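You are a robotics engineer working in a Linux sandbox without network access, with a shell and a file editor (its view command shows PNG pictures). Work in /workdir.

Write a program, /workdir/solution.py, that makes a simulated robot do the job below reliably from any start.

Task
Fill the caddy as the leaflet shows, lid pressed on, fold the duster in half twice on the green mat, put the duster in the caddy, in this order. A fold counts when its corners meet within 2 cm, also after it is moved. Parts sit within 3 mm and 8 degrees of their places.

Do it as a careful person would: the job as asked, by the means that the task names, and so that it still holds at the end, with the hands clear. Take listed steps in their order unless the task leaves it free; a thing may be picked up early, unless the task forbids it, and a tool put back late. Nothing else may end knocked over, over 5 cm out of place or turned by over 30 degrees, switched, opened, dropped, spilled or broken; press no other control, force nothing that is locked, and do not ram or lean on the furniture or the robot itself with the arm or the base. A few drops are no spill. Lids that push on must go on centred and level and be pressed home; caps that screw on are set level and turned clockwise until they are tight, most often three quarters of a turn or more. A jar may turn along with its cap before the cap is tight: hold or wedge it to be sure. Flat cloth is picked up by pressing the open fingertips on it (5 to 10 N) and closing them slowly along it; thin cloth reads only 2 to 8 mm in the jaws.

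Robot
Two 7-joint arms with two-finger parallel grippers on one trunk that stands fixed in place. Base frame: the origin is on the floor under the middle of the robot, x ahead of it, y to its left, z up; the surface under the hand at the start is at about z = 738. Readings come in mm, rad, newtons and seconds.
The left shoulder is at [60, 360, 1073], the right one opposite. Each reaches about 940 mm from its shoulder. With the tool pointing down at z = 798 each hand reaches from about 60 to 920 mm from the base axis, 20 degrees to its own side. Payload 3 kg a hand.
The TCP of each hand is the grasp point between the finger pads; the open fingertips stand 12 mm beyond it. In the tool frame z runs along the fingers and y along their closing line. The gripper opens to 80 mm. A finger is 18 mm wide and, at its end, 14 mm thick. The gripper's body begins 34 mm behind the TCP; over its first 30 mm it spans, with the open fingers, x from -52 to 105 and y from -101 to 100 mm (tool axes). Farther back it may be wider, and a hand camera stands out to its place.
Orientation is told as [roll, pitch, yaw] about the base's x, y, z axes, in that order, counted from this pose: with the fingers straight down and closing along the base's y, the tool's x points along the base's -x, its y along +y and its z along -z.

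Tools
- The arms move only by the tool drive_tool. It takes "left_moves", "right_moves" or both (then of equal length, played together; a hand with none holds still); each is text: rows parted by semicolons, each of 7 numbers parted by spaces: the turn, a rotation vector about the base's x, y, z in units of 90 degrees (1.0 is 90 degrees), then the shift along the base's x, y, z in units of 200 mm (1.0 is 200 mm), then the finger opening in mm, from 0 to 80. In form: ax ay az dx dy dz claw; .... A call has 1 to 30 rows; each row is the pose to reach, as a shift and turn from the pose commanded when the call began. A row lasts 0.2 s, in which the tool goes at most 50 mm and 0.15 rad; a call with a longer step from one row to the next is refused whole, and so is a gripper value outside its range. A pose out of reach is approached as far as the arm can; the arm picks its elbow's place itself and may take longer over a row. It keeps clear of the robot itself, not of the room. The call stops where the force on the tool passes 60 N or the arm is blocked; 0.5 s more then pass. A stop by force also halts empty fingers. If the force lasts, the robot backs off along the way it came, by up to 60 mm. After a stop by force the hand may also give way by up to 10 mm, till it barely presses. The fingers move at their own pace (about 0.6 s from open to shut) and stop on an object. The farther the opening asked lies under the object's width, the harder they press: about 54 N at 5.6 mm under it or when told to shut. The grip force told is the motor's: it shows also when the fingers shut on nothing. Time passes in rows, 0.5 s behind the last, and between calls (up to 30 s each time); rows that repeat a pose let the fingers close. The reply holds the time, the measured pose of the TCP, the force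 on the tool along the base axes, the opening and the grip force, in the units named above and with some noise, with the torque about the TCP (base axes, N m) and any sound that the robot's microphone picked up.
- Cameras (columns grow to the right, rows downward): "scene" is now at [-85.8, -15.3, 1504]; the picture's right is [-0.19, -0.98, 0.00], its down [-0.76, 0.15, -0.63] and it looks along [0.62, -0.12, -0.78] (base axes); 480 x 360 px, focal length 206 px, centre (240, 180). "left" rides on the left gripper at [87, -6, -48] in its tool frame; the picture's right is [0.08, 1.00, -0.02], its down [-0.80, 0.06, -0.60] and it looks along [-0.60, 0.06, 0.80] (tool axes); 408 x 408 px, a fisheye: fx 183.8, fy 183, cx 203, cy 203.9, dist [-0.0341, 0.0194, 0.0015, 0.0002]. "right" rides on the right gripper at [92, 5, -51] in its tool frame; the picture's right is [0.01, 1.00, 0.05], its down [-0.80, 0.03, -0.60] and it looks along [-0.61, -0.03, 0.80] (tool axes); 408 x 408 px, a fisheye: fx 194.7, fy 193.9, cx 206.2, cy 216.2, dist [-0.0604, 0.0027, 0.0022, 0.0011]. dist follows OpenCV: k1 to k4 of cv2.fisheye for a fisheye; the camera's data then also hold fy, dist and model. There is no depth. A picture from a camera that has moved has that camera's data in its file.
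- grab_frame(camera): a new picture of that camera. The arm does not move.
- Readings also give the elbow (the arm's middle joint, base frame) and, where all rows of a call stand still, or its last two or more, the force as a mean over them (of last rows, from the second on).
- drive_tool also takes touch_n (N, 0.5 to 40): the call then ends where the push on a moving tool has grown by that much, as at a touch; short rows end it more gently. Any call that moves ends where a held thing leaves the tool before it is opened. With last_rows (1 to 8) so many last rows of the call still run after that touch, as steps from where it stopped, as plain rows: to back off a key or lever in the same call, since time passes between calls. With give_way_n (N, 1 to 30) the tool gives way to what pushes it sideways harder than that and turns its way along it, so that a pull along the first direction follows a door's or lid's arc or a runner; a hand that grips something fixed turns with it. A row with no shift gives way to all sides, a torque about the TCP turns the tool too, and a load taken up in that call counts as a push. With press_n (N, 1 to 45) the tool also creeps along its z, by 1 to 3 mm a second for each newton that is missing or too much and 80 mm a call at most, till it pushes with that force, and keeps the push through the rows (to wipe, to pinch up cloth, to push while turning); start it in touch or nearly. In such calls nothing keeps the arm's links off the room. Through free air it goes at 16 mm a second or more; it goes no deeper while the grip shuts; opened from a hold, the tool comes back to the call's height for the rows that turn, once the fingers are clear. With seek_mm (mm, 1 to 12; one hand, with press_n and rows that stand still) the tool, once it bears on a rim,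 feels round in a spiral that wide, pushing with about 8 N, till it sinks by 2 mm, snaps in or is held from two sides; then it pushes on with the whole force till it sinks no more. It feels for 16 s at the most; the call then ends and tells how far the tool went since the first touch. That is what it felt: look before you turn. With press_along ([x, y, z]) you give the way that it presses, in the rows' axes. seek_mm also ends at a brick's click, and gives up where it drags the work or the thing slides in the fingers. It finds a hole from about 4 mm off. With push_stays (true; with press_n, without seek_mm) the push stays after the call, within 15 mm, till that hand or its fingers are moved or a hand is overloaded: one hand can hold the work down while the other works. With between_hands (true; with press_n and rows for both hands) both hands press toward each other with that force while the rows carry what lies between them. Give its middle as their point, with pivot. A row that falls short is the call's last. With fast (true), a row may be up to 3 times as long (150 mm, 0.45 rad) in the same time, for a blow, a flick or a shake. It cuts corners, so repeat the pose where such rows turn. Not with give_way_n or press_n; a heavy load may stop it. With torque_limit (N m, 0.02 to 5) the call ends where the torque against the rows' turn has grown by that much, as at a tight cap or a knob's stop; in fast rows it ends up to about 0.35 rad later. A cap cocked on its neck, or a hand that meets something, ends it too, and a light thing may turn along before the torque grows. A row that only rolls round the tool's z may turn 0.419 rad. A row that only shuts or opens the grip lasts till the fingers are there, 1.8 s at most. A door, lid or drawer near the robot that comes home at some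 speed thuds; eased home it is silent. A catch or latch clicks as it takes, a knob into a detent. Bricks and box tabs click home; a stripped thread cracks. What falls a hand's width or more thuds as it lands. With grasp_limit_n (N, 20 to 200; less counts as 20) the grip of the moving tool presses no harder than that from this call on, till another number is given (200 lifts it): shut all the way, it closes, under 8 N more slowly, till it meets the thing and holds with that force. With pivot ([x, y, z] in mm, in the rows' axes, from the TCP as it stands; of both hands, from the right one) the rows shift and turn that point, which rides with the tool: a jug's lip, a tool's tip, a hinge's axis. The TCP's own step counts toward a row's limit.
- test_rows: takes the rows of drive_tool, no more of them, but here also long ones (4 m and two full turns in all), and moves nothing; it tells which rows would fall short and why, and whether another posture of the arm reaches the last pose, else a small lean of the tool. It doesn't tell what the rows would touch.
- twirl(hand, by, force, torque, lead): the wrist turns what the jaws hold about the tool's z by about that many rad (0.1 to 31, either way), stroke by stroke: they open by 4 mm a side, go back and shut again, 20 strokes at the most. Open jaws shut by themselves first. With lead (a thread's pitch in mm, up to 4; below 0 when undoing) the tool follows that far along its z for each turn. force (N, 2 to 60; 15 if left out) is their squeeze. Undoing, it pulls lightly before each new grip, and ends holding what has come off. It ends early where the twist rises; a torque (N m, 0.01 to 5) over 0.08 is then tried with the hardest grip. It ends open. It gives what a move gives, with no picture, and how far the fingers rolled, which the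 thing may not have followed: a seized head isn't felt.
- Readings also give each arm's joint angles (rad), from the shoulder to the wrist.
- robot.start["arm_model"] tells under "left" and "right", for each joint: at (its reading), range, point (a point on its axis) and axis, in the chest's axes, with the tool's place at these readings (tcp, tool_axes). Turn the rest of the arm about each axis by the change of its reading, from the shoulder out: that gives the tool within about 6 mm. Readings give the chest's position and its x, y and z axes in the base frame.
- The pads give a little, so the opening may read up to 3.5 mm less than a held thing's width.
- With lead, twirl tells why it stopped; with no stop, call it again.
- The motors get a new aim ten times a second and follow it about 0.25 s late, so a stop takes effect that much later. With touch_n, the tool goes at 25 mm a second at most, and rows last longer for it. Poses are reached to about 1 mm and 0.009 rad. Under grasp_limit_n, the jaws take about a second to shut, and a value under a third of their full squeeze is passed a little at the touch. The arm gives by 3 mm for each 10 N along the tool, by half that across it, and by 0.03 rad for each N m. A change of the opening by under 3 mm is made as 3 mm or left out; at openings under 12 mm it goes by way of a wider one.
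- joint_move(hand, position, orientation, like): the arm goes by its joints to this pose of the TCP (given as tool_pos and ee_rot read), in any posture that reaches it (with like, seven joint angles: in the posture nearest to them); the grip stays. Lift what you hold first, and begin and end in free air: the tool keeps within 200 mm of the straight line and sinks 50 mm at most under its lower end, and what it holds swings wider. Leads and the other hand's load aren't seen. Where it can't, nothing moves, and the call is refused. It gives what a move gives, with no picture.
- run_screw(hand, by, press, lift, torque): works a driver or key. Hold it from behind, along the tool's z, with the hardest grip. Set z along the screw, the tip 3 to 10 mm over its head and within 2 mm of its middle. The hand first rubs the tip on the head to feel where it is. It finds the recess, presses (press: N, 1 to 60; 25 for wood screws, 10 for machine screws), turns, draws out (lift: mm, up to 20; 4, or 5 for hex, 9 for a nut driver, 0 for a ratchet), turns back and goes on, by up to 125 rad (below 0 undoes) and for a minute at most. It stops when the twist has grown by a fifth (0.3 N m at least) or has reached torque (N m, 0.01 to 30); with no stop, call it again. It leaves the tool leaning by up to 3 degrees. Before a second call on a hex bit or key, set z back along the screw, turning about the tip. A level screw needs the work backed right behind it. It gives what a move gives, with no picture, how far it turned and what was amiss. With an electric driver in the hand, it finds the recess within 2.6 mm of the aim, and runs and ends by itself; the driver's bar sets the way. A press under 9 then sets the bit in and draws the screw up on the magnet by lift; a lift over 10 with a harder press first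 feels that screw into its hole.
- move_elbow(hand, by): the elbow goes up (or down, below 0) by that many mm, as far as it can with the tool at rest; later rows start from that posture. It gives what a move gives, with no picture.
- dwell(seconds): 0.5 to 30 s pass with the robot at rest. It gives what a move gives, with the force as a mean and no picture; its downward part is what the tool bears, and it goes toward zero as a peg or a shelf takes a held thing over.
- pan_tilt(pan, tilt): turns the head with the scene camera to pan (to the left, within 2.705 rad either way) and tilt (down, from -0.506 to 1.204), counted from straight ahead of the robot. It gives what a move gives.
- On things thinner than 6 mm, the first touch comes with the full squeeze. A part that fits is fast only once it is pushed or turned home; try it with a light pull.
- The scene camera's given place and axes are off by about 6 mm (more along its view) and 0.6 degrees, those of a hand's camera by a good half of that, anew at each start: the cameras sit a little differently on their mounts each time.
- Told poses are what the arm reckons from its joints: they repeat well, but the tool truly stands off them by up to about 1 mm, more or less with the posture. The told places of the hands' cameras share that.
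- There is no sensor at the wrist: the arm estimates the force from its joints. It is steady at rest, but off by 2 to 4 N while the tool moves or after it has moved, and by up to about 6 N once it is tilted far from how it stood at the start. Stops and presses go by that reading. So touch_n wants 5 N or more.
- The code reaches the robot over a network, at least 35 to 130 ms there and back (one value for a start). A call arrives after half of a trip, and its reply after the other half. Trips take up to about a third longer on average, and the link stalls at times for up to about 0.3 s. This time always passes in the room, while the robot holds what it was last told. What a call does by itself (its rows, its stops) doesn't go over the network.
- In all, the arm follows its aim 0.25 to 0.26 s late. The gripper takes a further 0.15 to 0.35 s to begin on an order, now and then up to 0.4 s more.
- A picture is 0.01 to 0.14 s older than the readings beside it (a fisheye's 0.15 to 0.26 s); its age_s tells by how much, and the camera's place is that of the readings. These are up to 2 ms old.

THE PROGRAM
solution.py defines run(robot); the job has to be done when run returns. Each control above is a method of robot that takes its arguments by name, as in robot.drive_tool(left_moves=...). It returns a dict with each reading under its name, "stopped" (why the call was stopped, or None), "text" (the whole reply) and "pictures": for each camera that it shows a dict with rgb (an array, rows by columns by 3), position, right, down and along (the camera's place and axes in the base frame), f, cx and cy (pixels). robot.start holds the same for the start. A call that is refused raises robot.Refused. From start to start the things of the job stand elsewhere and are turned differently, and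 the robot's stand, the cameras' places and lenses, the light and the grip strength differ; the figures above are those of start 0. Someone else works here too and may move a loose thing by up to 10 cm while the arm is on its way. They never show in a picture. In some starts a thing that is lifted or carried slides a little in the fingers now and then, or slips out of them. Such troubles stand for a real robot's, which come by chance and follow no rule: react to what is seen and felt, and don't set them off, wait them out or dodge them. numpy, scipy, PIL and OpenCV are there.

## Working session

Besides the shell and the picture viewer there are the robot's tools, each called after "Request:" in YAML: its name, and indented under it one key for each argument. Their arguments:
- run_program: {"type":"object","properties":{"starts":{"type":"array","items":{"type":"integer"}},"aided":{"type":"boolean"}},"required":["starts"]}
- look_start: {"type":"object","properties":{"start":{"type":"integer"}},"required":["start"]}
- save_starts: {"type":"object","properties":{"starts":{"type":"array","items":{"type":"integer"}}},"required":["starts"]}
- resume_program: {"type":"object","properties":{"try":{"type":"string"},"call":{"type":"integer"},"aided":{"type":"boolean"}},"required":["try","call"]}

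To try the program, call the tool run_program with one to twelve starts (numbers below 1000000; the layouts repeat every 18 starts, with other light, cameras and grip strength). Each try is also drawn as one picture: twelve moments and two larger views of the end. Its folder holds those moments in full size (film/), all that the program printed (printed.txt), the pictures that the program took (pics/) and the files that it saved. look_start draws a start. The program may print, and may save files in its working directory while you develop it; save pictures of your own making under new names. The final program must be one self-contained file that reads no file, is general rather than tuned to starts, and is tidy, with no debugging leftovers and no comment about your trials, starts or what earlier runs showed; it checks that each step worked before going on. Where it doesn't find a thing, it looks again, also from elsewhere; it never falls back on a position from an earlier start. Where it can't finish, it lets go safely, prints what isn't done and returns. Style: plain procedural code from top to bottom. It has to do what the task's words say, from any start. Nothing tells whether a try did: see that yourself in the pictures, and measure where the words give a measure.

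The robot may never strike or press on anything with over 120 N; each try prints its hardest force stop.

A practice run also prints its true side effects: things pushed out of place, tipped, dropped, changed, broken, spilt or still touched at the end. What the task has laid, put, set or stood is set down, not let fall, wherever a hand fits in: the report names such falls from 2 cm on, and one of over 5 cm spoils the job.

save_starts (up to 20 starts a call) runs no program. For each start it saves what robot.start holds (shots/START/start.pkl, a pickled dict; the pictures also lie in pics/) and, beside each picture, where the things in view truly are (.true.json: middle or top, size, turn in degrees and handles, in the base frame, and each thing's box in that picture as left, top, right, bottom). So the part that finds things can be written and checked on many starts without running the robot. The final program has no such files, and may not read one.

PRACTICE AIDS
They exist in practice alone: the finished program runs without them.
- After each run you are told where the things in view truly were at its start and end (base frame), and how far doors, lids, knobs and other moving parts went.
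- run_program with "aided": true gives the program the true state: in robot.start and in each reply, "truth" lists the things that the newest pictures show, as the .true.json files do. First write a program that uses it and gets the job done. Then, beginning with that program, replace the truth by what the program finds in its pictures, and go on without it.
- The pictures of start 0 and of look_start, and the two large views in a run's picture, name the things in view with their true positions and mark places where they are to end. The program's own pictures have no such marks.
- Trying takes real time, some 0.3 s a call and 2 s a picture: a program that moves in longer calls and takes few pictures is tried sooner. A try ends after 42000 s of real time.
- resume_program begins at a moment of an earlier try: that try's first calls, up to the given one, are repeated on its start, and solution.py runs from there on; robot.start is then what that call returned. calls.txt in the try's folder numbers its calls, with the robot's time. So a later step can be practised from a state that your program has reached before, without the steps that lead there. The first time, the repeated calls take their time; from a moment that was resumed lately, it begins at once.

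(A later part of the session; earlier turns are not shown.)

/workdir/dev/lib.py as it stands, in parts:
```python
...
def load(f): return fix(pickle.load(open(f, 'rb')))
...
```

```bash
cd /workdir && cat src/e_parts.py
```

```text
# ---------------------------------------------------------------- close looks

def viewpoints(hand, place, distance=115):
    """Poses that bring the hand camera over a place, or as nearly so as reach and room allow."""
    choices = []
    inward = heading(bearing(SHOULDER[hand] - place))
    for short, pitch in ((0, 10), (0, 25), (50, 10), (50, 30), (100, -10)):
        for yaw in range(0, 360, 15):
            axes = facing(yaw, pitch)
            if short < 100 or heading(yaw) @ inward < -0.7:
                choices.append((place + distance * UP + short * inward - axes @ CAMERA, axes, 1.5 * short + 2 * abs(pitch - 10)))
    return ranked_poses(hand, choices, 80, job.load.get(hand))


def look_at(hand, place, distance=115):
    travel_to_best(hand, viewpoints(hand, place, distance), hold=1)
    return take_picture(hand)


def take_turn(place):
    """The right hand wherever it reaches with ease, else the nearer one; the other makes way."""
    right_reaches = apart(place, SHOULDER["right"]) < max(740, apart(place, SHOULDER["left"]))
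    unwind()
    park("left" if right_reaches else "right")
    return "right" if right_reaches else "left"


def sight_seat(name, distance=115):
    """Look down on the recess or the hole, and put the caddy where it is seen."""
    expected = caddy_place(name, height_of("block"))
    found = find_circle(look_at("right", expected, distance), expected, job.scale * RADIUS[name], distance / 3)
    if found is None:
        raise Setback(f"the caddy's {name} is not where it was expected")
    job.caddy.centre = job.caddy.centre + found - expected
    return found


def measure_caddy():
    """Find the caddy's recess and hole, and from them its place, its yaw and the size of the things."""
    for last in (False, True):
        try:
            recess = sight_seat("recess", 150)
            break
        except Setback:
            job.caddy.yaw += 180
            if last:
                raise
    expected = caddy_place("hole", height_of("block"))
    picture = look_at("right", (recess + expected) / 2, 150)
    recess = find_circle(picture, recess, job.scale * RADIUS["recess"], 15)
    hole = find_circle(picture, expected, job.scale * RADIUS["hole"], 30)
    if recess is None or hole is None:
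        raise Setback("the caddy's hole was not found")
    job.scale = apart(recess, hole) / apart(IN_CADDY["recess"], IN_CADDY["hole"])
    job.caddy.yaw = bearing(recess - hole) - 90
    job.caddy.centre = above(job.caddy.centre + recess - caddy_place("recess"), 0)


def calibrate_camera():
    """See the recess and the hole from several sides, and work out how the right camera sits on its hand."""
    names = ("recess", "hole")
    seats = np.array([caddy_place(name, height_of("block")) for name in names])
    sightings = []
    for seat, turn, distance in ((0, 0, 110), (1, 0, 110), (1, 150, 110), (0, 150, 110), (0, 150, 230), (0, 0, 230)):
        wanted = facing(bearing(seats[0] - SHOULDER["right"]) + turn)
        poses = viewpoints("right", seats[seat], distance)
        travel_to_best("right", sorted(poses, key=lambda pose: -round(np.sum(pose[1] * wanted), 2)), hold=1)
        picture = take_picture("right")
        for index, name in enumerate(names):
            found = find_circle(picture, seats[index], job.scale * RADIUS[name], 18)
            if found is not None:
                sightings.append((picture, index, project(picture, found)))

    def misfits(values):
        places = seats + np.c_[values[6:].reshape(2, 2), [0, 0]]
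        pixels = [project({**picture, **corrected_camera(picture, values[:6])}, places[index]) - pixel
                  for picture, index, pixel in sightings]
        return np.concatenate([*pixels, 0.5 * values[:6] / [3, 3, 3, 0.005, 0.005, 0.005]])

    fit = least_squares(misfits, np.zeros(10), loss="soft_l1")
    log('calib', len(sightings), fit.x[:3], np.degrees(fit.x[3:6]), np.abs(fit.fun).max())
    if len(sightings) < 7 or np.percentile(np.abs(fit.fun), 85) > 1.5:
        raise Setback("the views of the caddy do not agree")
    job.camera_error["right"] = fit.x[:6]


def find_caddy():
    job.caddy = None
    feel_table()
    measure_caddy()
    calibrate_camera()
    measure_caddy()


# ---------------------------------------------------------------- picking up and setting down

def lowest_grasp(axes, grip):
    """Height of the TCP at which the fingertips just clear what lies under them."""
    return 1.5 + np.abs(axes[2]) @ [9, grip / 2 + 14, TIP]


def grasp(hand, point, axes, width, extent):
    """Come down gently round a part, whose outer points are extent, and shut the fingers on it."""
    if go(hand, point, axes, step=5, touch_n=8) and position(hand)[2] > point[2] + 3:
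        raise Setback("the fingers met something on their way down")
    work_fingers([hand], [0, 0], grasp_limit_n=200)
    local = (extent - point) @ axes
    job.load[hand] = SimpleNamespace(width=width, axes=axes, box=[local.min(0), local.max(0)],
                                     height=position(hand)[2] - extent[:, 2].min())
    check_hold(hand)


def holds(hand):
    return hand in job.load and abs(opening(hand) - job.load[hand].width) < 7


def check_hold(hand):
    if not holds(hand):
        raise Setback("the fingers do not hold the part")


def let_go(hand, wider=20):
    job.load.pop(hand, None)
    work_fingers([hand], [min(opening(hand) + wider, 80)] * 2)


def set_down(hand, spot, turns=range(0, 360, 20)):
    """Lay what the hand holds on the mat, turned by one of these angles (the first are liked best) since it lay."""
    load = job.load[hand]
    choices = [(above(spot, load.height), turned(UP, turn) @ load.axes, 3 * rank) for rank, turn in enumerate(turns)]
    travel_to_best(hand, ranked_poses(hand, choices, 80), back=8)
    check_hold(hand)
    touch_down(hand, 10)
    let_go(hand)
    shift([hand], 110 * UP)


def fit_in(choices, depth, push):
    """Bring the held part over its seat, which it enters by that depth, and push it in; give what is left to go."""
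    point, axes = travel_to_best("right", ranked_poses("right", choices, opening("right") + 15), back=depth + 20)
    check_hold("right")
    go_exactly("right", point + (depth + 12) * UP, axes)
    touch_down("right", depth + 20)
    log('touched', position("right") - point, force("right"))
    if position("right")[2] > point[2] + depth / 2:
        work_fingers(["right"], [0] * 3, press_n=12, press_along=[0, 0, -1], seek_mm=5)
        log('sought', position("right") - point)
    press_down("right", push)
    log('pressed', position("right") - point, force("right"), opening("right"))
    return position("right")[2] - point[2]


# ---------------------------------------------------------------- the tin and its lid

def find_round(name, picture, near, within):
    """The middle of the top of the tin or the lid, or None; only the lid has a label inside its rim."""
    found = find_circle(picture, near, job.scale * RADIUS[name], within)
    if found is None or is_yellow(sample(picture, level_grid(found, 12, 1), "tint")).mean() < 0.5:
        return None
    label = find_circle(picture, found, job.scale * RADIUS["label"], 5, 0.1)
    if name == "lid":
        return label
    return found if label is None else None


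def rim(name, middle):
    return np.array([middle + job.scale * RADIUS[name] * heading(angle) for angle in range(0, 360, 30)])


def pick_round(name, guesses):
    """Take the tin or the lid in the upright right hand, bringing it nearer first if need be.

    Gives the middle of its underside in tool axes."""
    for guess in guesses:
        hand, top = take_turn(guess), above(guess, ground(guess) + height_of(name))
        top = find_round(name, look_at(hand, top), top, 40)
        if top is not None:
            break
    else:
        raise Setback(f"the {name} was not found")
    forget(top, 45)
    upright = hand == "right" and apart(top, SHOULDER[hand]) < 780
    foot, choices = top - height_of(name) * UP, []
    for pitch in (0,) if upright else (0, 10, 20, 30, 40, -10, -20):
        for yaw in range(0, 360, 15):
            axes = facing(yaw, pitch)
            choices.append((foot + max(0.85 * height_of(name), lowest_grasp(axes, 80)) * UP, axes, 2 * abs(pitch)))
    point, axes = travel_to_best(hand, ranked_poses(hand, choices, 80), back=25, grip=80)
    grasp(hand, point, axes, 2 * job.scale * RADIUS[name], rim(name, foot))
    if upright:
        return (foot - position(hand)) @ tool_axes(hand) * [1, 0, 1]
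    spot = open_spot(BETWEEN_HANDS, 110)
    set_down(hand, spot)
    return pick_round(name, [spot])


def upright_choices(seat, foot):
    """Poses of the upright hand that bring a point, given in tool axes, to a seat."""
    return [(seat - facing(yaw) @ foot, facing(yaw), 0) for yaw in job.caddy.yaw + np.arange(0, 360, 15)]


def seat_tin():
    """Stand the tin in the caddy's recess."""
    survey()
    foot = pick_round("tin", job.guesses["tin"])
    floor = above(sight_seat("recess", 125), height_of("recess"))
    fit_in(upright_choices(floor, foot), height_of("block") - height_of("recess"), 12)
    let_go("right", 14)
    shift(["right"], 80 * UP, hold=1)
    top = floor + height_of("tin") * UP
    aslant = find_round("tin", take_picture("right"), top, 20)
    straight = find_round("tin", look_at("right", top), top, 20)
    log('tin seen', aslant is not None and aslant - top, straight is not None and straight - top)
    if aslant is None or straight is None or apart(straight, top) > 9 or apart(aslant, straight) > 3:
        raise Setback("the tin does not stand in its recess")
    stow("recess", job.scale * RADIUS["lid"], height_of("recess") + height_of("tin") - 3)


def set_lid():
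    """Set the lid on the tin."""
    survey()
    foot = pick_round("lid", job.guesses["lid"])
    expected = caddy_place("recess", height_of("recess") + height_of("tin"))
    top = find_round("tin", look_at("right", expected), expected, 35)
    if top is None:
        raise Setback("the tin is not where it was put")
    job.caddy.centre = job.caddy.centre + top - expected
    overlap = height_of("tin") + height_of("lid") - height_of("closed tin")
    fit_in(upright_choices(top - overlap * UP, foot), overlap, 20)
    let_go("right", 14)
    shift(["right"], 50 * UP)


def lid_on_tin():
    """The middle of the lid's top if it lies on the tin, else None."""
    top = caddy_place("recess", height_of("recess") + height_of("closed tin"))
    return find_round("lid", look_at("right", top), top, 20)


def close_tin():
    """Put the lid on the tin and press it home."""
    if lid_on_tin() is None:
        set_lid()
    top = lid_on_tin()
    if top is None:
        raise Setback("the lid does not lie on the tin")
    travel_to_best("right", ranked_poses("right", upright_choices(top + 14 * UP, [0, 0, TIP]), 0), grip=0, hold=2)
    touch_down("right", 18)
    press_down("right", 40)
    proud = position("right")[2] - TIP - top[2]
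    log('lid proud', proud, force("right"))
    shift(["right"], 30 * UP)
    work_fingers(["right"], [80, 80])
    if proud < -2.5:
        raise Setback("the lid does not lie on the tin")
    if proud > 2.5:
        foot, axes = top + (proud - height_of("lid")) * UP, tool_axes("right")
        grasp("right", foot + lowest_grasp(axes, 80) * UP, axes, 2 * job.scale * RADIUS["lid"], rim("lid", foot))
        raise Setback("the lid did not go home")


# ---------------------------------------------------------------- the brush

def find_brush(picture, near):
    """The end of the red handle and the level direction from it to the bristles, or None."""
    grid = level_grid(near, 120, 1)
    red = redness(sample(picture, grid, "tint")) * in_view(picture, grid)
    handle = grid[largest_patch(ndimage.binary_opening(red > max(0.65 * np.percentile(red, 99.3), 0.35), iterations=2))]
    if len(handle) < 700:
        return None
    along = np.linalg.svd(handle - handle.mean(0), full_matrices=False)[2][0]
    spread = (handle - handle.mean(0)) @ along
    if abs(np.ptp(spread) / (job.scale * HANDLE_LENGTH) - 1) > 0.15:
        return None
    along *= -np.sign(spread.min() + spread.max())  # the handle thickens toward the bristles
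    return handle.mean(0) - 0.543 * job.scale * HANDLE_LENGTH * along, along


def slanted_grasp(place, yaw):
    """The grasp of a lying brush from which a quarter turn of the hand stands it on its handle."""
    axes = facing(yaw, 43)
    return above(place, ground(place) + lowest_grasp(axes, 50)), axes


def pick_brush(guesses, turned_round=False):
    """Take the brush aslant in the right hand, laying it handy first if need be.

    Gives its handle's end and its direction in tool axes."""
    width, length = height_of("brush"), job.scale * BRUSH_LENGTH
    for guess in guesses:
        hand, near = take_turn(guess), above(guess, ground(guess) + width / 2)
        found = find_brush(look_at(hand, near, 135), near)
        if found:
            break
    else:
        raise Setback("the brush was not found")
    end, along = found
    for share in np.linspace(0, 1, 9):
        forget(end + share * length * along, 24)
    extent = np.concatenate([rectangle(end + length / 2 * along + side * width / 2 * UP, bearing(along), length, width)
                             for side in (-1, 1)])
    slanted = slanted_grasp(end + 0.7 * length * along, bearing(along))
    if hand == "right" and ranked_poses(hand, [(*slanted, 0)], 62) and in_reach(*route(hand, *slanted)):
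        travel(hand, slanted[0] + 25 * UP, slanted[1], grip=50)
        grasp(hand, *slanted, width, extent)
        return (end - width / 6 * UP - position(hand)) @ tool_axes(hand) * [1, 0, 1], unit(along + 0.035 * UP) @ slanted[1]
    if turned_round:
        raise Setback("the brush does not lie handy")

    middle, choices = end + 0.57 * length * along, []
    for turn in (0, 180):
        for pitch, roll in ((0, 0), (20, 0), (35, 0), (-15, 0), (0, 12), (0, -12), (20, 12), (20, -12)):
            axes = facing(bearing(along) + turn, pitch, roll)
            choices.append((above(middle, ground(middle) + lowest_grasp(axes, 45)), axes, abs(pitch) + 4 * abs(roll)))
    grasp(hand, *travel_to_best(hand, ranked_poses(hand, choices, 45), back=25, grip=45), width, extent)
    spot = open_spot(BETWEEN_HANDS, 130)
    yaws = bearing(spot - SHOULDER["right"]) + np.array([80, 60, 100, 120, 40, 140, 160, -60, -80])
    set_down(hand, spot, [yaw - bearing(along) for yaw in yaws if ranked_poses("right", [(*slanted_grasp(spot, yaw), 0)], 80)])
    return pick_brush([spot], True)


def stand_brush():
    """Stand the brush on its handle in the caddy's hole."""
    survey()
    hole = sight_seat("hole")
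    end, along = pick_brush(job.guesses["brush"])
    lying = tool_axes("right") @ along
    upright = turned(np.cross(lying, UP), np.degrees(np.arccos(lying[2]))) @ tool_axes("right")
    floor, depth = above(hole, height_of("hole")), height_of("block") - height_of("hole")
    choices = [(floor - turned(UP, turn) @ upright @ end, turned(UP, turn) @ upright, 0) for turn in range(0, 360, 10)]
    if shift(["right"], 22 * UP, step=8):
        raise Setback("the brush slipped")
    point, axes = travel_to_best("right", ranked_poses("right", choices, 40), back=depth + 20, hold=1)
    seen = find_circle(take_picture("right"), hole, job.scale * RADIUS["hole"], 15)
    log('brush', tt('wax brush'), hole, seen is not None and seen - hole, bearing(axes[:, 2]) - job.caddy.yaw, np.array(job.readings['right_joint angles']))
    if seen is None or apart(seen, hole) > 5:
        raise Setback("the caddy's hole is not where it was")
    if fit_in([(point, axes, 0)], depth, 12) > 0.65 * depth:
        raise Setback("the brush did not enter its hole")
    let_go("right")
    go("right", position("right") - 60 * tool_axes("right")[:, 2], step=15, hold=1)
    handle = np.array([[hole + height * UP + side * axes[:, 1] for side in range(-12, 13)] for height in (15, 30, 45)])
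    if (redness(sample(take_picture("right"), handle, "tint")) > 0.5).sum(1).min() < 6:
        raise Setback("the brush does not stand in its hole")
    shift(["right"], 100 * UP)
    stow("hole", 14, height_of("hole") + job.scale * BRUSH_LENGTH)
```

```bash
cd /workdir && cat src/f_cloth.py src/f_fold.py
```

```text
# ---------------------------------------------------------------- seeing the duster

def choose_bench():
    """Choose the stretch of the mat's front edge behind which the duster is folded."""
    middle = job.mat.mean(0)
    front = min((job.mat + np.roll(job.mat, 1, axis=0)) / 2, key=lambda side: unit(side - middle)[0])
    job.ahead = bearing(middle - front)
    left = heading(job.ahead + 90)

    def merit(spot):
        reach = max(apart(spot + 290 * heading(job.ahead) + 135 * SIDE[hand] * left, SHOULDER[hand]) for hand in HANDS)
        return 2 * min(np.abs((caddy_outline() - spot) @ left).min(), 260) - reach

    job.edge = max((front + offset * left for offset in range(-240, 241, 10)), key=merit)


def bench(ahead, left=0.0, height=0.0):
    """A point told from the middle of the chosen stretch of the mat's front edge."""
    return above(job.edge + ahead * heading(job.ahead) + left * heading(job.ahead + 90), height)


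def trace_duster(picture, near):
    """The duster's shape on a grid round a place, or None if it is not in the picture."""
    grid = level_grid(near, 280, 1)
    tint, seen = sample(picture, grid, "tint"), in_view(picture, grid)
    on_mat = np.minimum(depth_inside(job.mat, grid), -35 - depth_inside(caddy_outline(), grid))
    rough = largest_patch(ndimage.binary_opening(is_yellow(tint) & seen & (on_mat > -10), iterations=3))
    if rough.sum() < 90 ** 2:
        return None
    warmth, yellowness, away = tint[..., 0], tint[..., 0] - tint[..., 1], ndimage.distance_transform_edt(~rough)
    mask = np.where(on_mat > 10, (warmth > 0.5 * np.median(warmth[rough])) & (away < 25),
                    (yellowness > 0.5 * np.median(yellowness[rough])) & (away < 8))
    mask = ndimage.binary_fill_holes(largest_patch(ndimage.binary_opening(mask)))
    cells = cv2.findContours(mask.astype(np.uint8), cv2.RETR_EXTERNAL, cv2.CHAIN_APPROX_NONE)[0][0][:, 0, ::-1]
    outline = grid[tuple(cells.T)]
    centre, _, yaw = cv2.minAreaRect(outline[:, :2].astype(np.float32))
    yaw = job.ahead + wrap(4 * (yaw - job.ahead)) / 4
    return SimpleNamespace(grid=grid, mask=mask, cells=cells, outline=outline, area=int(mask.sum()), centre=above(centre, 0),
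                           yaw=yaw, depth=np.ptp(outline @ heading(yaw)), width=np.ptp(outline @ heading(yaw + 90)),
                           corners=outer_corners(outline, yaw), eye=picture["place"],
                           whole=not (mask & ~ndimage.binary_erosion(seen, iterations=4)).any())


def see_duster(near, height=330):
    """Look down on the duster; if it is not near this place, search the mat for it."""
    for _ in range(3):
        hand, choices = take_turn(near), []
        for turn, pitch in ((0, 10), (0, 5), (-90 * SIDE[hand], 10), (180, 10)):
            for short in (0, 40, 80, 160):
                eye, axes = above(near, height) - short * heading(job.ahead), facing(job.ahead + turn, pitch)
                choices.append((eye - axes @ CAMERA, axes, 0.2 * abs(turn) + short - 4 * pitch))
        travel_to_best(hand, ranked_poses(hand, choices, 80), hold=1, grip=80)
        duster = trace_duster(take_picture(hand), above(near, 3))
        if duster and duster.whole and apart(duster.centre, near) < 90:
            job.things["duster"] = np.empty((0, 3))
            return duster
        if duster:
            near, height = duster.centre, 380
        else:
            survey()
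            near, height = job.things["duster"].mean(0) if len(job.things["duster"]) else bench(170), 380
    raise Setback("the duster was not found")


def outer_corners(outline, yaw):
    """The outline's four corners as they lie on the bench: far left, near left, near right, far right."""
    reaches = [outline @ heading(yaw + angle) for angle in (45, 135, 225, 315)]
    return np.array([outline[reach > reach.max() - 2].mean(0) for reach in reaches])


def measure_corners(duster):
    """Put the duster's corners where they are seen from straight above, at the heights that follow from both views."""
    for index, aslant in enumerate(duster.corners):
        view = trace_duster(look_at("right", aslant, 230), aslant)
        if view is None:
            raise Setback("the duster is no longer where it was")
        corner = outer_corners(view.outline, duster.yaw)[index]
        rays = np.array([view.eye - corner, aslant - duster.eye])
        duster.corners[index] = corner + np.linalg.lstsq(rays.T, aslant - corner, rcond=None)[0][0] * rays[0]
    return duster


def corner_faults(duster):
    """How far the outline stays from making a right angle at each corner."""
    faults = []
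    for index, corner in enumerate(outer_corners(duster.outline, duster.yaw)):
        sides = np.array([heading(duster.yaw + 90 * index), heading(duster.yaw + 90 * index + 90)])
        spread = duster.outline[np.linalg.norm(duster.outline - corner, axis=1) < 70] @ sides.T
        faults.append(np.linalg.norm(spread - spread.max(0), axis=1).min())
    return np.array(faults)


# ---------------------------------------------------------------- handling cloth

def slide_duster(start, yaw, turn, *goals):
    """Press the open fingers on the duster, turn them, and slide them to each goal."""
    hand = take_turn(start)
    if yaw is None:
        yaw = bearing(start - SHOULDER[hand]) - 45 * SIDE[hand] - turn / 2
    axes = min((facing(yaw + flip) for flip in (0, 180)), key=lambda axes: abs(wrist_twist(hand, start, axes) + turn / 2))
    travel(hand, above(start, 65), axes, grip=70)
    touch_down(hand, 57)
    height = position(hand)[2] - job.table
    move(*({hand: (above(goal, height), turned(UP, turn) @ axes)} for goal in goals), step=20, press_n=5)
    shift([hand], 70 * UP)


def inner_places(duster, margin):
    """The places that lie this far inside the outline, or nearly as far as any."""
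    depth = ndimage.distance_transform_edt(duster.mask)
    return duster.grid[depth > min(margin, 0.8 * depth.max())]


def line_up(duster, turn):
    """Turn the duster and slide it to the middle of the bench; give its new shape."""
    cloth = inner_places(duster, 40)
    slide_duster(cloth[np.linalg.norm(cloth - cloth.mean(0), axis=1).argmin()], None, turn, bench(MIDDLE))
    return see_duster(bench(MIDDLE))


def holds_cloth(hand):
    return 0.7 < opening(hand) < 15


def carry(*stops, **options):
    """Move hands that hold the duster."""
    arrive(*stops, **options)
    if not all(holds_cloth(hand) for hand in stops[0]):
        raise Setback("the duster slipped out of a hand")


def hover(poses, height, grip):
    """Bring the hands from the sides to this height over {hand: (place, axes)}."""
    unwind()
    outward = heading(job.ahead + 90)
    stops = [{hand: (above(place + aside * SIDE[hand] * outward, height + rise), axes) for hand, (place, axes) in poses.items()}
             for aside, rise in ((70, 130), (0, 45), (0, 0))]
    arrive(*stops[:2], step=45, grip=grip)
    arrive(stops[2], step=25)


def pinch(hands, grip, layers=1):
    """Press the open fingertips on the cloth under them and shut them; tell whether they hold that many layers."""
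    work_fingers(hands, [grip] * 5 + [0] * 2, press_n=10, grasp_limit_n=45)
    trace('pinched', grip, *[opening(h) for h in hands], pics=hands)
    return all(holds_cloth(hand) and opening(hand) > LAYERS[layers] for hand in hands)


def let_cloth_go(hands, grip):
    """Open the fingers while they bear lightly on the cloth, which smooths out the pinch, and lift them."""
    work_fingers(hands, [0] * 3 + [grip] * 2, press_n=5)
    shift(hands, 70 * UP)


def hold_across(ahead, height, span, splay=0.0, lean=0.0):
    """Poses of both hands on a line along the mat's front edge, cameras outward.

    The cameras are turned ahead by splay, and the hands lean ahead by lean."""
    return {hand: (bench(ahead, SIDE[hand] * span / 2, height),
                   turned(heading(job.ahead + 90), lean) @ facing(job.ahead - SIDE[hand] * (90 + splay), -7 * (span < 150)))
            for hand in HANDS}


# ---------------------------------------------------------------- spreading the duster

def drape(duster):
    """Slide most of the duster over the table's edge, where it falls open, and back; give its new shape."""
    cloth = inner_places(duster, 38)
    offsets = cloth - cloth.mean(0)
    start = cloth[(offsets @ heading(job.ahead) - np.abs(offsets @ heading(job.ahead + 90))).argmax()]
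    slide_duster(start, job.ahead, 0, bench(150), *[bench(28)] * 5, bench(MIDDLE + 110))
    return see_duster(bench(MIDDLE))


def draw_out(duster):
    """Lift the duster by its top layer at a long side and trail it over the bench, which undoes folds; give its new shape."""
    outward = heading(duster.yaw + (180 if duster.width > duster.depth else 90))
    cloth = inner_places(duster, 20)
    offsets = cloth - cloth.mean(0)
    place = cloth[(offsets @ outward - np.abs(offsets @ np.cross(outward, UP))).argmax()]
    hand = take_turn(place)
    axes = min((facing(bearing(outward) + flip) for flip in (0, 180)), key=lambda axes: abs(wrist_twist(hand, place, axes)))
    travel(hand, above(place, 50), axes, grip=PINCH)
    go(hand, above(place, 20))
    if pinch([hand], PINCH):
        way = ((-35, 400), (-35, 190), (40, 50), (MIDDLE + 110, 19))
        carry({hand: (above(place, 300), axes)}, *({hand: (bench(ahead, 0, height), axes)} for ahead, height in way))
    let_cloth_go([hand], PINCH)
    return see_duster(bench(MIDDLE))


def open_out(duster):
    """Let one side after the other fall open until the whole duster shows; give its shape."""
    areas = []
    for count in range(24):
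        if areas and duster.area > 0.95 * DUSTER ** 2 and corner_faults(duster).max() < 24:
            return duster
        areas.append(duster.area)
        if len(areas) > 4 and duster.area < min(0.75 * DUSTER ** 2, 1.1 * areas[-5]):
            duster, areas = draw_out(duster), []
            trace('drawn out', round(duster.area / DUSTER ** 2, 2), pics=[])
        askew = duster.yaw - job.ahead if duster.area > 0.6 * DUSTER ** 2 else 0
        duster = drape(line_up(duster, wrap((90 if count % 2 else 180) - askew)))
        trace('draped', round(duster.area / DUSTER ** 2, 2), np.array([duster.depth, duster.width, corner_faults(duster).max()]).round(), pics=[])
    raise Setback("the duster did not fall open")


def pull_diagonal(ends, length):
    """Press on the duster at a left and a right corner, and draw them apart to this length."""
    ways = {hand: SIDE[hand] * heading(bearing(ends[0] - ends[1])) for hand in HANDS}
    hover({hand: (end - 55 * ways[hand], facing(bearing(-ways[hand]))) for hand, end in zip(HANDS, ends)}, 18, 30)
    pulls = [0] * 4 + list(np.linspace(0, 4 + 0.5 * (length - apart(*ends)), 6))
    drive({hand: [(position(hand) + pull * ways[hand], tool_axes(hand), 30) for pull in pulls] for hand in HANDS}, press_n=6)
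    shift(HANDS, 70 * UP)


def pull_square(duster):
    """Draw the open duster's diagonals out until its sides are taut and at right angles; give its shape."""
    for leeway in (6, 7, 8, 9, 10, 12, 14):
        if abs(duster.yaw - job.ahead) > 12 or apart(duster.centre, bench(MIDDLE)) > 40:
            duster = line_up(duster, job.ahead - duster.yaw)
        corners = measure_corners(duster).corners
        sides = [apart(corners[index], corners[index - 1]) for index in range(4)]
        short, long = sorted((corners[[0, 2]], corners[[1, 3]]), key=lambda ends: apart(*ends))
        trace('measured', np.round(sides), round(apart(*long) - apart(*short)), pics=[])
        if apart(*long) - apart(*short) < leeway and np.ptp(sides) < leeway + 4:
            return duster
        pull_diagonal(short, np.sqrt(2) * np.mean(sorted(sides)[2:]))
        duster = see_duster(bench(MIDDLE))
    raise Setback("the duster does not lie flat")


# ---------------------------------------------------------------- folding the duster

def fold_across(duster, layers, grip):
    """Pinch up the duster's middle line, let its halves hang, and pull it back onto the mat doubled."""
    corners = duster.corners * [1, 1, 0]
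    along, across = corners[[0, 3]].mean(0) - corners[[1, 2]].mean(0), corners[:2].mean(0) - corners[2:].mean(0)
    line, poses = unit(across + np.cross(UP, along)), {}
    crossing = duster.outline[np.abs((duster.outline - corners.mean(0)) @ np.cross(line, UP)) < 1]
    for hand in HANDS:
        outward = SIDE[hand] * line
        poses[hand] = (crossing[(crossing @ outward).argmax()] - 15 * outward, facing(bearing(-outward), -7))
    hover(poses, 18, grip)
    if not pinch(HANDS, grip, layers):
        let_cloth_go(HANDS, grip)
        return see_duster(bench(MIDDLE))
    log('at', in_bench(np.array([position(h) for h in HANDS])))
    drop, span = np.linalg.norm(along) / 2, apart(position("left"), position("right"))
    carry({hand: (above(position(hand), 100), tool_axes(hand)) for hand in HANDS}, hold_across(100, drop + 35, span), step=25, hold=2)
    trace('hang', span, pics=HANDS)
    carry(hold_across(-70, drop + 35, span), hold_across(-70, 50, span),
          *(hold_across(ahead, height, span, lean=16) for ahead, height in ((-10, 25), (20, 20), (drop + 40, 20))), step=20)
    work_fingers(HANDS, [25, 25])
    shift(HANDS, 70 * UP)
    return see_duster(bench(120), 280)


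def folds_of(duster):
    """How often the duster looks neatly folded in half."""
    short, long = sorted((duster.depth, duster.width))
    if duster.area < 0.85 * short * long or abs(short - DUSTER / 2 - 10) > 18:
        return 0
    return 2 if long < DUSTER / 2 + 28 else int(abs(long - DUSTER - 10) < 25)


def fold_duster():
    """Spread the duster out and fold it in half twice, so that its corners meet at the near left."""
    survey()
    choose_bench()
    fold_twice(open_out(see_duster(bench(MIDDLE))))


def fold_twice(duster):
    for grip in (PINCH, 54, 64):
        duster = fold_across(pull_square(duster), 1, grip)
        if duster.area < 0.75 * DUSTER ** 2:
            break
    trace('ONCE', duster.depth, duster.width, duster.area / duster.depth / duster.width, pics=[])
    if folds_of(duster) != 1:
        raise Setback("the first fold went wrong")
    duster = line_up(duster, job.ahead - 90 - duster.yaw)
    for grip in (64, 72, 80):
        trace('turned', duster.depth, duster.width, pics=[])
        duster = fold_across(measure_corners(duster), 2, grip)
        if folds_of(duster) != 1:
            break
    trace('TWICE', duster.depth, duster.width, duster.area / duster.depth / duster.width, pics=[])
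    if folds_of(duster) != 2:
        raise Setback("the second fold went wrong")


def pick_folded():
    """Pinch up all four layers near the corners that meet; give the middle and the yaw that the duster had."""
    duster = see_duster(bench(120), 230)
    place, axes = duster.corners[1] - 68 * heading(duster.yaw + 135), facing(duster.yaw + 135)
    travel("right", above(place, 45), axes, grip=80)
    go("right", above(place, 24))
    work_fingers(["right"], [80] * 5 + [0] * 2, press_n=10, grasp_limit_n=60)
    trace('stack pinched', opening("right"))
    extent = (rectangle(duster.centre - 65 * UP, duster.yaw, duster.depth, duster.width) - position("right")) @ axes
    job.load["right"] = SimpleNamespace(width=opening("right"), axes=axes, box=[extent.min(0) * [1, 1, 0], extent.max(0)], height=24)
    return duster.centre, duster.yaw


def stow_duster():
    """Lay the folded duster in the caddy's tray."""
    centre, yaw = pick_folded()
    offset, tray, choices = position("right") - centre, caddy_place("tray", height_of("tray") + 8), []
    for quarter in range(0, 360, 90):
        turn = turned(UP, job.caddy.yaw + quarter - yaw)
        for lean in (0, 10):
            choices.append((tray + turn @ offset, turned(np.cross(tray - SHOULDER["right"], UP), lean) @ turn @ tool_axes("right"), 4 * lean))
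    poses = ranked_poses("right", choices, 80)
    go("right", above(centre, 110), step=20)
    trace('lifted', opening("right"))
    point, axes = travel_to_best("right", poses, back=100)
    trace('over', opening("right"))
    carry({"right": (point + 45 * axes[:, 0] + 70 * UP, axes)}, {"right": (point, axes)}, step=15)
    let_cloth_go(["right"], 80)
    trace('STOWED')
    work_fingers(["right"], [0, 0])
    for out in (0, 30):
        go("right", point - out * axes[:, 0] + 35 * UP)
        touch_down("right", 48)
        shift(["right"], 45 * UP)
    look_at("right", tray, 200)
    trace('patted')
```

```bash
cd /workdir && cat dev/x_try.py dev/x_full.py dev/x_cloth.py dev/hooks.py dev/build.sh dev/sub.py dev/summ.py dev/lib.py
```

```text
def run(robot):
    import glob
    s = os.getcwd().split('start')[-1]
    dev_resume(robot, sorted(glob.glob(f'/workdir/runs/*_start{s}/snap*filled.pkl'))[-1][14:]); DEV.limit = job.readings['time_s'] + 500
    choose_bench()
    side, inset, aside, turn, op, asym, roll, press = map(float, variant()); log('variant', *variant())
    duster = see_duster(bench(120), 230); trace('before', pics=[])
    out = heading(duster.yaw + side); line = duster.outline[np.abs((duster.outline - duster.centre) @ np.cross(UP, out) - aside) < 2]
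    edge = line[(line @ out).argmax()]
    level = facing(duster.yaw + side + turn); axes = turned(np.cross(UP, out), roll) @ level
    place = edge - inset * out
    travel("right", above(place, 50), axes, grip=op)
    go("right", above(place, 26))
    here = position("right")
    drive({"right": [(here - asym * (op - max(g, 8)) / 2 * out, axes, g) for g in [op] * 7 + list(np.linspace(op, 14, 8)) + [0] * 3]}, press_n=press, grasp_limit_n=60)
    trace('stack pinched', opening("right"), position("right")[2] - job.table)
    offset = position("right") - duster.centre; offset[2] = 0; axes = level; length = 60 + np.linalg.norm(offset) * 1.4
    carry({"right": (above(duster.centre, length + 55), axes)}, step=15, hold=2)
    trace('lifted', opening("right"))
    tray = caddy_place("tray", height_of("tray") + 21)
    turn = turned(UP, job.caddy.yaw - duster.yaw + 90 * np.floor((-90 - side) / 90))
    point, axes, way = tray + turn @ offset, turn @ axes, turn @ out
    carry({"right": (above(point - (length + 40) * way, length + 55), axes)}, {"right": (above(point - (length + 40) * way, length + 25), axes)}, step=20, hold=2)
    trace('over', opening("right"), pics=[])
    carry({"right": (point - 0.5 * length * way + 0.6 * length * UP, axes)}, step=15); trace('half')
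    carry({"right": (point, axes)}, step=15); trace('down')
    here = position("right")
    drive({"right": [(here + asym * max(g - 8, 0) / 2 * way, axes, g) for g in [0] * 3 + list(np.linspace(14, op, 6)) + [op]]}, press_n=4)
    shift(["right"], 70 * UP)
    look_at("right", tray, 200); trace('end', true('duster') - tray, pics=[])
def run(robot):
    try:
        dev_begin(robot); DEV.keep = False
        persist(find_caddy, 3)
        for step in (seat_tin, close_tin, stand_brush): persist(step, 7)
        DEV.keep = True; snap('right', 'filled'); log('FILLED', job.scale)
        DEV.limit = job.readings['time_s'] + 1100
        for cycle in range(2):
            persist(fold_duster, 3)
            d = see_duster(bench(120), 230); out = heading(d.yaw + 135)
            travel('right', above(d.corners[1] + 20 * out, 40), facing(bearing(-out)), hold=1); snap('right', 'oblique')
            if cycle == 0: d = draw_out(d); trace('REOPENED', round(d.area / DUSTER ** 2, 2), pics=[])
        persist(stow_duster, 1)
    except Exception as e:
        log('CRASH', traceback.format_exc()[-400:])
    snap('right', 'end')
import glob
def run(robot):
    s = os.getcwd().split('start')[-1]
    try:
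        dev_resume(robot, sorted(glob.glob(f'/workdir/runs/*_start{s}/snap*filled.pkl'))[-1][14:]); DEV.limit = job.readings['time_s'] + 800
        persist(fold_duster, 2); persist(stow_duster, 1)
    except Exception as e:
        log('CRASH', traceback.format_exc()[-400:])
    snap('right', 'end')


# ---- development hooks
import pickle, time, sys, copy, traceback
DEV = SimpleNamespace(n=0, truth={}, tag='', t0=time.time(), log=open('log.txt', 'w'), keep=True, calls=0, last={}, limit=1e9)
def log(*a):
    txt = ' '.join(np.array2string(x, precision=1, suppress_small=True, separator=',', max_line_width=999).replace('\n', '').replace(' ', '') if isinstance(x, np.ndarray) else ('%.2f' % x if isinstance(x, (float, np.floating)) else str(x)) for x in a)
    DEV.log.write('[%d %.0f] %s\n' % (DEV.calls, job.readings['time_s'], txt)); DEV.log.flush()
def note_truth(r):
    tr = r.get('truth') or []
    if isinstance(tr, dict): tr = tr['things']
    for t in tr: DEV.truth[t['name'] + ('_top' if 'top' in t else '')] = t
def where(): return '<'.join([f.name for f in traceback.extract_stack()[::-1] if f.filename == traceback.extract_stack()[-1].filename and f.name not in ('where', 'call', 'drive', 'move', 'go', 'run', 'take_picture', 'snap')][:3])
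class Spy:
    def __init__(s, robot):
        s.r = robot; s.start = robot.start; s.Refused = robot.Refused; note_truth(robot.start); DEV.calls = 0
    def __getattr__(s, name):
        def call(**k):
            if job.readings['time_s'] > DEV.limit: DEV.limit = 1e9; raise TimeoutError('time cap')
            r = getattr(s.r, name)(**k); DEV.calls += 1; note_truth(r); DEV.last = r
            if r.get('stopped') and 'as much as was asked' not in r['stopped']: log('STOP', where(), r['stopped'][:110])
            if name == 'test_rows' and 'short' in r['text'] and getattr(DEV, 'short', 0): log('SHORT', where(), r['text'][:150])
            ex = {k: v for k, v in r.items() if 'sound' in k or 'heard' in k or 'microphone' in k}
            if ex: log('SOUND', where(), ex)
            return r
        return call
_take_picture = take_picture
def take_picture(camera):
    p = _take_picture(camera); DEV.n += 1
    if DEV.keep and 'survey' not in where():
        d = {k: v for k, v in p.items() if k != 'tint'}; d['truth'] = DEV.last.get('truth'); d['table'] = getattr(job, 'table', None); d['tools'] = {h: (position(h), tool_axes(h), opening(h)) for h in HANDS}
        d['state'] = {k: v for k, v in job.__dict__.items() if k not in ('robot', 'readings', 'grid')}; d['call'] = DEV.calls
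        pickle.dump(d, open('snap_%03d_%s_%s.pkl' % (DEV.n, camera, DEV.tag or where().replace('look_at<', '').split('<')[0]), 'wb'))
    return p
def snap(camera, tag):
    DEV.tag = tag; p = take_picture(camera); DEV.tag = ''; return p
def true(name, key='centre'): return np.array(DEV.truth[name][key], float)
def dev_begin(robot):
    job.robot = Spy(robot); job.readings = dict(robot.start)
    if 'left_tool_pos' not in job.readings: job.readings.update(robot.dwell(seconds=0.5))
    job.grip = {h: min(opening(h), 80) if job.readings[h + '_gripper_force'] < 5 else 0 for h in HANDS}
    job.camera_error = {h: np.zeros(6) for h in HANDS}; job.mat_tint = {}; job.table = 740.; job.caddy = None; job.scale = 1.0; job.surveys = 0; job.load = {}; job.stowed = []
def dev_resume(robot, f):
    dev_begin(robot); st = pickle.load(open('/workdir/runs/' + f, 'rb'))['state']; st.pop('grip'); job.__dict__.update(st)
def tt(n): t = DEV.truth.get(n); return t and (t['centre'], t['tilt'], t['foot_top_z'])
import os
def variant():
    q = open('/workdir/dev/queue.txt').read().split('\n')
    n = max(int(d[:3]) for d in os.listdir('/workdir/runs') if d[:3].isdigit())
    try: n = int(os.path.basename(os.getcwd())[:3])
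    except Exception: pass
    return q[1 + n - int(q[0])].split()
def corners(): return true('duster', 'own_corners') - job.table * UP
def gaps():
    c = corners(); return np.array([np.linalg.norm(c[i] - c[j]) for i, j in ((0, 1), (2, 3), (1, 2), (3, 0), (0, 2), (1, 3))]).round().astype(int)
def trace(tag, *a, pics=['right']):
    for h in pics: snap(h, tag)
    if 'duster' not in DEV.truth: return log(tag, *a)
    c = corners(); d = c - job.edge * [1, 1, 0]; b = np.c_[d @ heading(job.ahead), d @ heading(job.ahead + 90), c[:, 2]].round().astype(int)
    log(tag, *a, '|', b, DEV.truth['duster']['lies_open'], gaps())
def in_bench(c): d = c - job.edge; return np.c_[d @ heading(job.ahead), d @ heading(job.ahead + 90), d[:, 2]].round().astype(int)
#!/bin/bash
# build.sh [experiment]  : dev build with hooks; no argument: final build
cd /workdir
if [ -z "$1" ]; then cat src/*.py > solution.py; else cat src/*.py dev/hooks.py "$@" > solution.py; fi
python -m py_compile solution.py && python -m pyflakes solution.py 2>/dev/null | head
def sub(f, a, b):
    s = open('/workdir/' + f).read(); assert s.count(a) >= 1, (f, a); open('/workdir/' + f, 'w').write(s.replace(a, b))
def cut(f, a, b, new=''):
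    s = open('/workdir/' + f).read(); i = s.index(a); j = s.index(b, i) if b else len(s); open('/workdir/' + f, 'w').write(s[:i] + new + s[j:])
import sys,glob,re
for d in sorted(glob.glob(f'/workdir/runs/{sys.argv[1]}_start*'), key=lambda d:int(d.split('start')[1])):
    out=[]
    for l in open(d+'/log.txt'):
        m=re.match(r'\[(\d+) (\d+)\] (\S+) ?(.*)',l)
        if not m: continue
        c,t,k,r=m.groups(); g=re.findall(r'\[([-\d,]+)\]$',r); g=sorted(map(int,g[0].split(','))) if g else None
        if k=='draped': out.append(r.split()[-2][1:] if '|' in r else r.split()[0])
        elif k=='measured': out.append('sk%s(%s)'%(r.split()[1], g and g[5]-g[4]))
        elif k=='ONCE': out.append(f'ONCE@{c}:{g and g[:2]}')
        elif k=='turned': out.append(f't{g and g[:2]}')
        elif k in('TWICE','STOWED','patted'): out.append(f'{k}@{c}:{g and g[-1]}')
        elif k=='FILLED': out.append(f'FILLED@{c}/{t}s')
        elif k in('SETBACK','STOP'): out.append(f'<{k}@{c} {r[:60]}>')
        elif k in('CRASH','drawn','REOPENED'): out.append(k)
    print(d.split('start')[1]+':',' '.join(out).replace(', ',','))
import sys, glob, pickle, json, os
sys.path.insert(0, '/workdir/dev')
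import vis
for f in sorted(glob.glob('/workdir/src/*.py')): exec(compile(open(f).read(), f, 'exec'))
np.set_printoptions(precision=2, suppress=True, linewidth=200)
def fix(p):
    p.setdefault('place', np.array(p['position'], float)); p.setdefault('axes', np.array([p['right'], p['down'], p['along']], float)); return p
def load(f): return fix(pickle.load(open(f, 'rb')))
def alltruth(pics):
    T = {}
    for p in pics: T.update(vis.things(p))
    return T
class FakeRobot:
    def grab_frame(s, camera): return {'pictures': {camera: s.p}}
def retake(f):
    p = pickle.load(open(f, 'rb')); h = 'left' if '_left_' in f else 'right'
    job.robot = FakeRobot(); job.robot.p = p; job.readings = {}
    for k, (pos, ax, op) in p['tools'].items():
        job.readings.update({k + '_tool_pos': pos, k + '_ee_rot': Rotation.from_matrix(ax @ TOOL_DOWN.T).as_euler('xyz'), k + '_grip_width': op})
    if 'state' in p: job.__dict__.update(p['state'])
    return take_picture(h)
def reset():
    job.__dict__.clear(); job.camera_error = {h: np.zeros(6) for h in HANDS}; job.mat_tint = {}; job.table = 738.; job.caddy = None; job.scale = 1.0
def draw_map(pics, f=0.75):
    g = job.grid; im = np.zeros(g.shape); n = np.zeros(g.shape[:2])
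    for p in pics: v = in_view(p, g); im += sample(p, g) * v[..., None]; n += v
    im = (im / np.maximum(n, 1)[..., None])[..., ::-1].astype(np.uint8).copy()
    px = lambda q: (int((q[1] - g[0, 0, 1]) / CELL), int((q[0] - g[0, 0, 0]) / CELL))
    im[job.free ^ ndimage.binary_erosion(job.free)] = (0, 255, 0)
    for k, c in (('others', (255, 0, 0)), ('parts', (255, 255, 255)), ('duster', (0, 0, 0))):
        for q in job.things.get(k, []): im[px(q)[::-1]] = c
    for o in (job.mat, caddy_outline()): cv2.polylines(im, [np.array([px(q) for q in o])], True, (255, 0, 255))
    for k, c in (('tin', (0, 255, 255)), ('lid', (255, 255, 0)), ('brush', (0, 0, 255))): cv2.circle(im, px(job.guesses[k][0]), 14, c, 1)
    return im[::-1, ::-1][50:-70].copy()
def from_png(run, n):
    f = glob.glob(f'/workdir/runs/{run}/pics/{n:03d}_*.png')[0]; h = 'left' if 'left' in f else 'right'
    p = json.load(open(f[:-3] + 'json')); p['rgb'] = cv2.imread(f)[..., ::-1].copy()
    for g in sorted(glob.glob(f'/workdir/runs/{run}/snap*.pkl'))[:1]: job.__dict__.update(pickle.load(open(g, 'rb'))['state'])
    ax = np.array([p['right'], p['down'], p['along']]).T @ np.array([[0, 1, 0], [-0.8, 0, -0.6], [-0.6, 0, 0.8]])
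    job.robot = FakeRobot(); job.robot.p = p
    job.readings = {h + '_tool_pos': np.array(p['position']) - ax @ CAMERA, h + '_ee_rot': Rotation.from_matrix(ax @ TOOL_DOWN.T).as_euler('xyz')}
    return take_picture(h)
```

```bash
cd /workdir && python - <<'E'
import pickle, numpy as np
L=pickle.load(open('dev/layouts.pkl','rb'))
print(type(L))
for k in (L.keys() if isinstance(L,dict) else range(len(L))):
    T=L[k]
    if k==0: print({n:list(t.keys()) for n,t in T.items()})
    print(k, {n[:9]:(np.round(t['centre'][:2]).astype(int).tolist(), round(t.get('turn',t.get('yaw',0)))) for n,t in T.items() if 'centre' in t and any(w in n for w in ('caddy','duster','tin','lid','brush'))})
E
cat dev/queue.txt; ls runs | tail -12; df -h /workdir | tail -1
```

```text
<class 'dict'>
{'wax tin': ['name', 'centre', 'size', 'yaw', 'tilt', 'foot_top_z', 'box'], 'wax brush': ['name', 'centre', 'size', 'yaw', 'tilt', 'foot_top_z', 'box'], 'tin lid': ['name', 'centre', 'size', 'yaw', 'tilt', 'foot_top_z', 'box'], 'duster': ['name', 'centre', 'corners', 'top_z', 'own_corners', 'lies_open', 'box'], 'green mat_top': ['name', 'top', 'size', 'yaw'], 'caddy_top': ['name', 'top', 'size', 'yaw'], 'caddy': ['name', 'centre', 'size', 'yaw', 'tilt', 'foot_top_z', 'box'], 'waxing caddy leaflet': ['name', 'centre', 'size', 'yaw', 'tilt', 'foot_top_z', 'box']}
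0 {'wax tin': ([774, 75], 113), 'wax brush': ([653, 185], 169), 'tin lid': ([744, 258], 63), 'duster': ([500, 203], 0), 'caddy': ([548, -432], -85), 'waxing ca': ([848, -241], -85)}
1 {'wax tin': ([677, 107], 119), 'wax brush': ([596, 255], 179), 'tin lid': ([503, 366], -170), 'duster': ([439, 126], 0), 'caddy': ([603, -376], -86)}
2 {'wax tin': ([842, 411], -158), 'wax brush': ([590, 329], -174), 'tin lid': ([625, 64], 73), 'duster': ([459, 223], 0), 'caddy': ([664, -301], -78)}
3 {'wax tin': ([849, 59], 62), 'wax brush': ([763, 132], 160), 'tin lid': ([697, -116], 44), 'duster': ([610, 118], 0), 'caddy': ([603, -451], -103), 'waxing ca': ([939, -279], -98)}
4 {'wax tin': ([678, -187], 179), 'wax brush': ([609, 47], 157), 'tin lid': ([693, -3], -31), 'duster': ([422, -33], 0), 'caddy': ([389, -532], -84), 'waxing ca': ([817, -337], -104)}
5 {'wax tin': ([673, 106], 174), 'wax brush': ([559, 245], -154), 'tin lid': ([783, 326], 39), 'duster': ([474, 113], 0)}
6 {'wax tin': ([706, 62], -147), 'wax brush': ([740, 178], 3), 'tin lid': ([887, 116], -8), 'duster': ([587, 98], 0), 'caddy': ([611, -432], -79), 'waxing ca': ([921, -266], -94)}
7 {'wax tin': ([528, 79], 141), 'wax brush': ([574, 293], 172), 'tin lid': ([811, 321], 24), 'duster': ([414, 208], 0), 'waxing ca': ([806, -32], -94), 'caddy': ([536, -307], -83)}
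8 {'wax tin': ([735, 284], 65), 'wax brush': ([624, 268], 8), 'tin lid': ([856, 321], 71), 'duster': ([484, 256], 0), 'caddy': ([560, -324], -98), 'waxing ca': ([902, -58], -89)}
9 {'wax tin': ([799, 218], 64), 'wax brush': ([712, 328], 12), 'tin lid': ([919, 406], 69), 'duster': ([577, 325], 0), 'caddy': ([706, -266], -78)}
10 {'wax tin': ([825, 336], -36), 'wax brush': ([622, 233], 173), 'tin lid': ([799, 178], -146), 'duster': ([461, 161], 0), 'caddy': ([577, -358], -72), 'waxing ca': ([915, -121], -88)}
11 {'wax tin': ([807, 125], 43), 'wax brush': ([637, 148], -3), 'tin lid': ([572, -24], 38), 'duster': ([484, 120], 0), 'caddy': ([453, -420], -108), 'waxing ca': ([795, -324], -101)}
12 {'wax tin': ([888, 204], 60), 'wax brush': ([621, 274], 11), 'tin lid': ([775, 309], 46), 'duster': ([476, 214], 0), 'caddy': ([560, -334], -93), 'waxing ca': ([856, -145], -95)}
13 {'wax tin': ([543, -93], -13), 'wax brush': ([731, 134], 161), 'tin lid': ([926, 189], -145), 'duster': ([568, 167], 0), 'caddy': ([553, -448], -93)}
14 {'wax tin': ([853, 136], -134), 'wax brush': ([661, 111], -1), 'tin lid': ([748, 190], 10), 'duster': ([523, 129], 0), 'caddy': ([480, -468], -96), 'waxing ca': ([809, -162], -92)}
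15 {'wax tin': ([682, 60], 41), 'wax brush': ([565, 227], -157), 'tin lid': ([772, 384], -57), 'duster': ([459, 109], 0), 'caddy': ([832, -314], -41)}
16 {'wax tin': ([648, -63], 142), 'wax brush': ([678, 169], 164), 'tin lid': ([698, 20], 146), 'duster': ([543, 117], 0), 'caddy': ([538, -444], -106), 'waxing ca': ([910, -160], -97)}
17 {'wax tin': ([659, 151], -3), 'wax brush': ([672, 280], 13), 'tin lid': ([737, 314], -15), 'duster': ([529, 208], 0), 'caddy': ([647, -343], -101), 'waxing ca': ([960, 8], -87)}
68
0 30 0 90 80 1 4 10
-45 40 0 180 80 0 0 6
135 42 0 0 80 0 0 6
062_start28
062_start29
062_start30
062_start31
063_start4
064_start21
065_start21
066_start21
067_start21
068_start21
069_start21
070_start21
/dev/vda        252G  4.8G   77G   6% /
```

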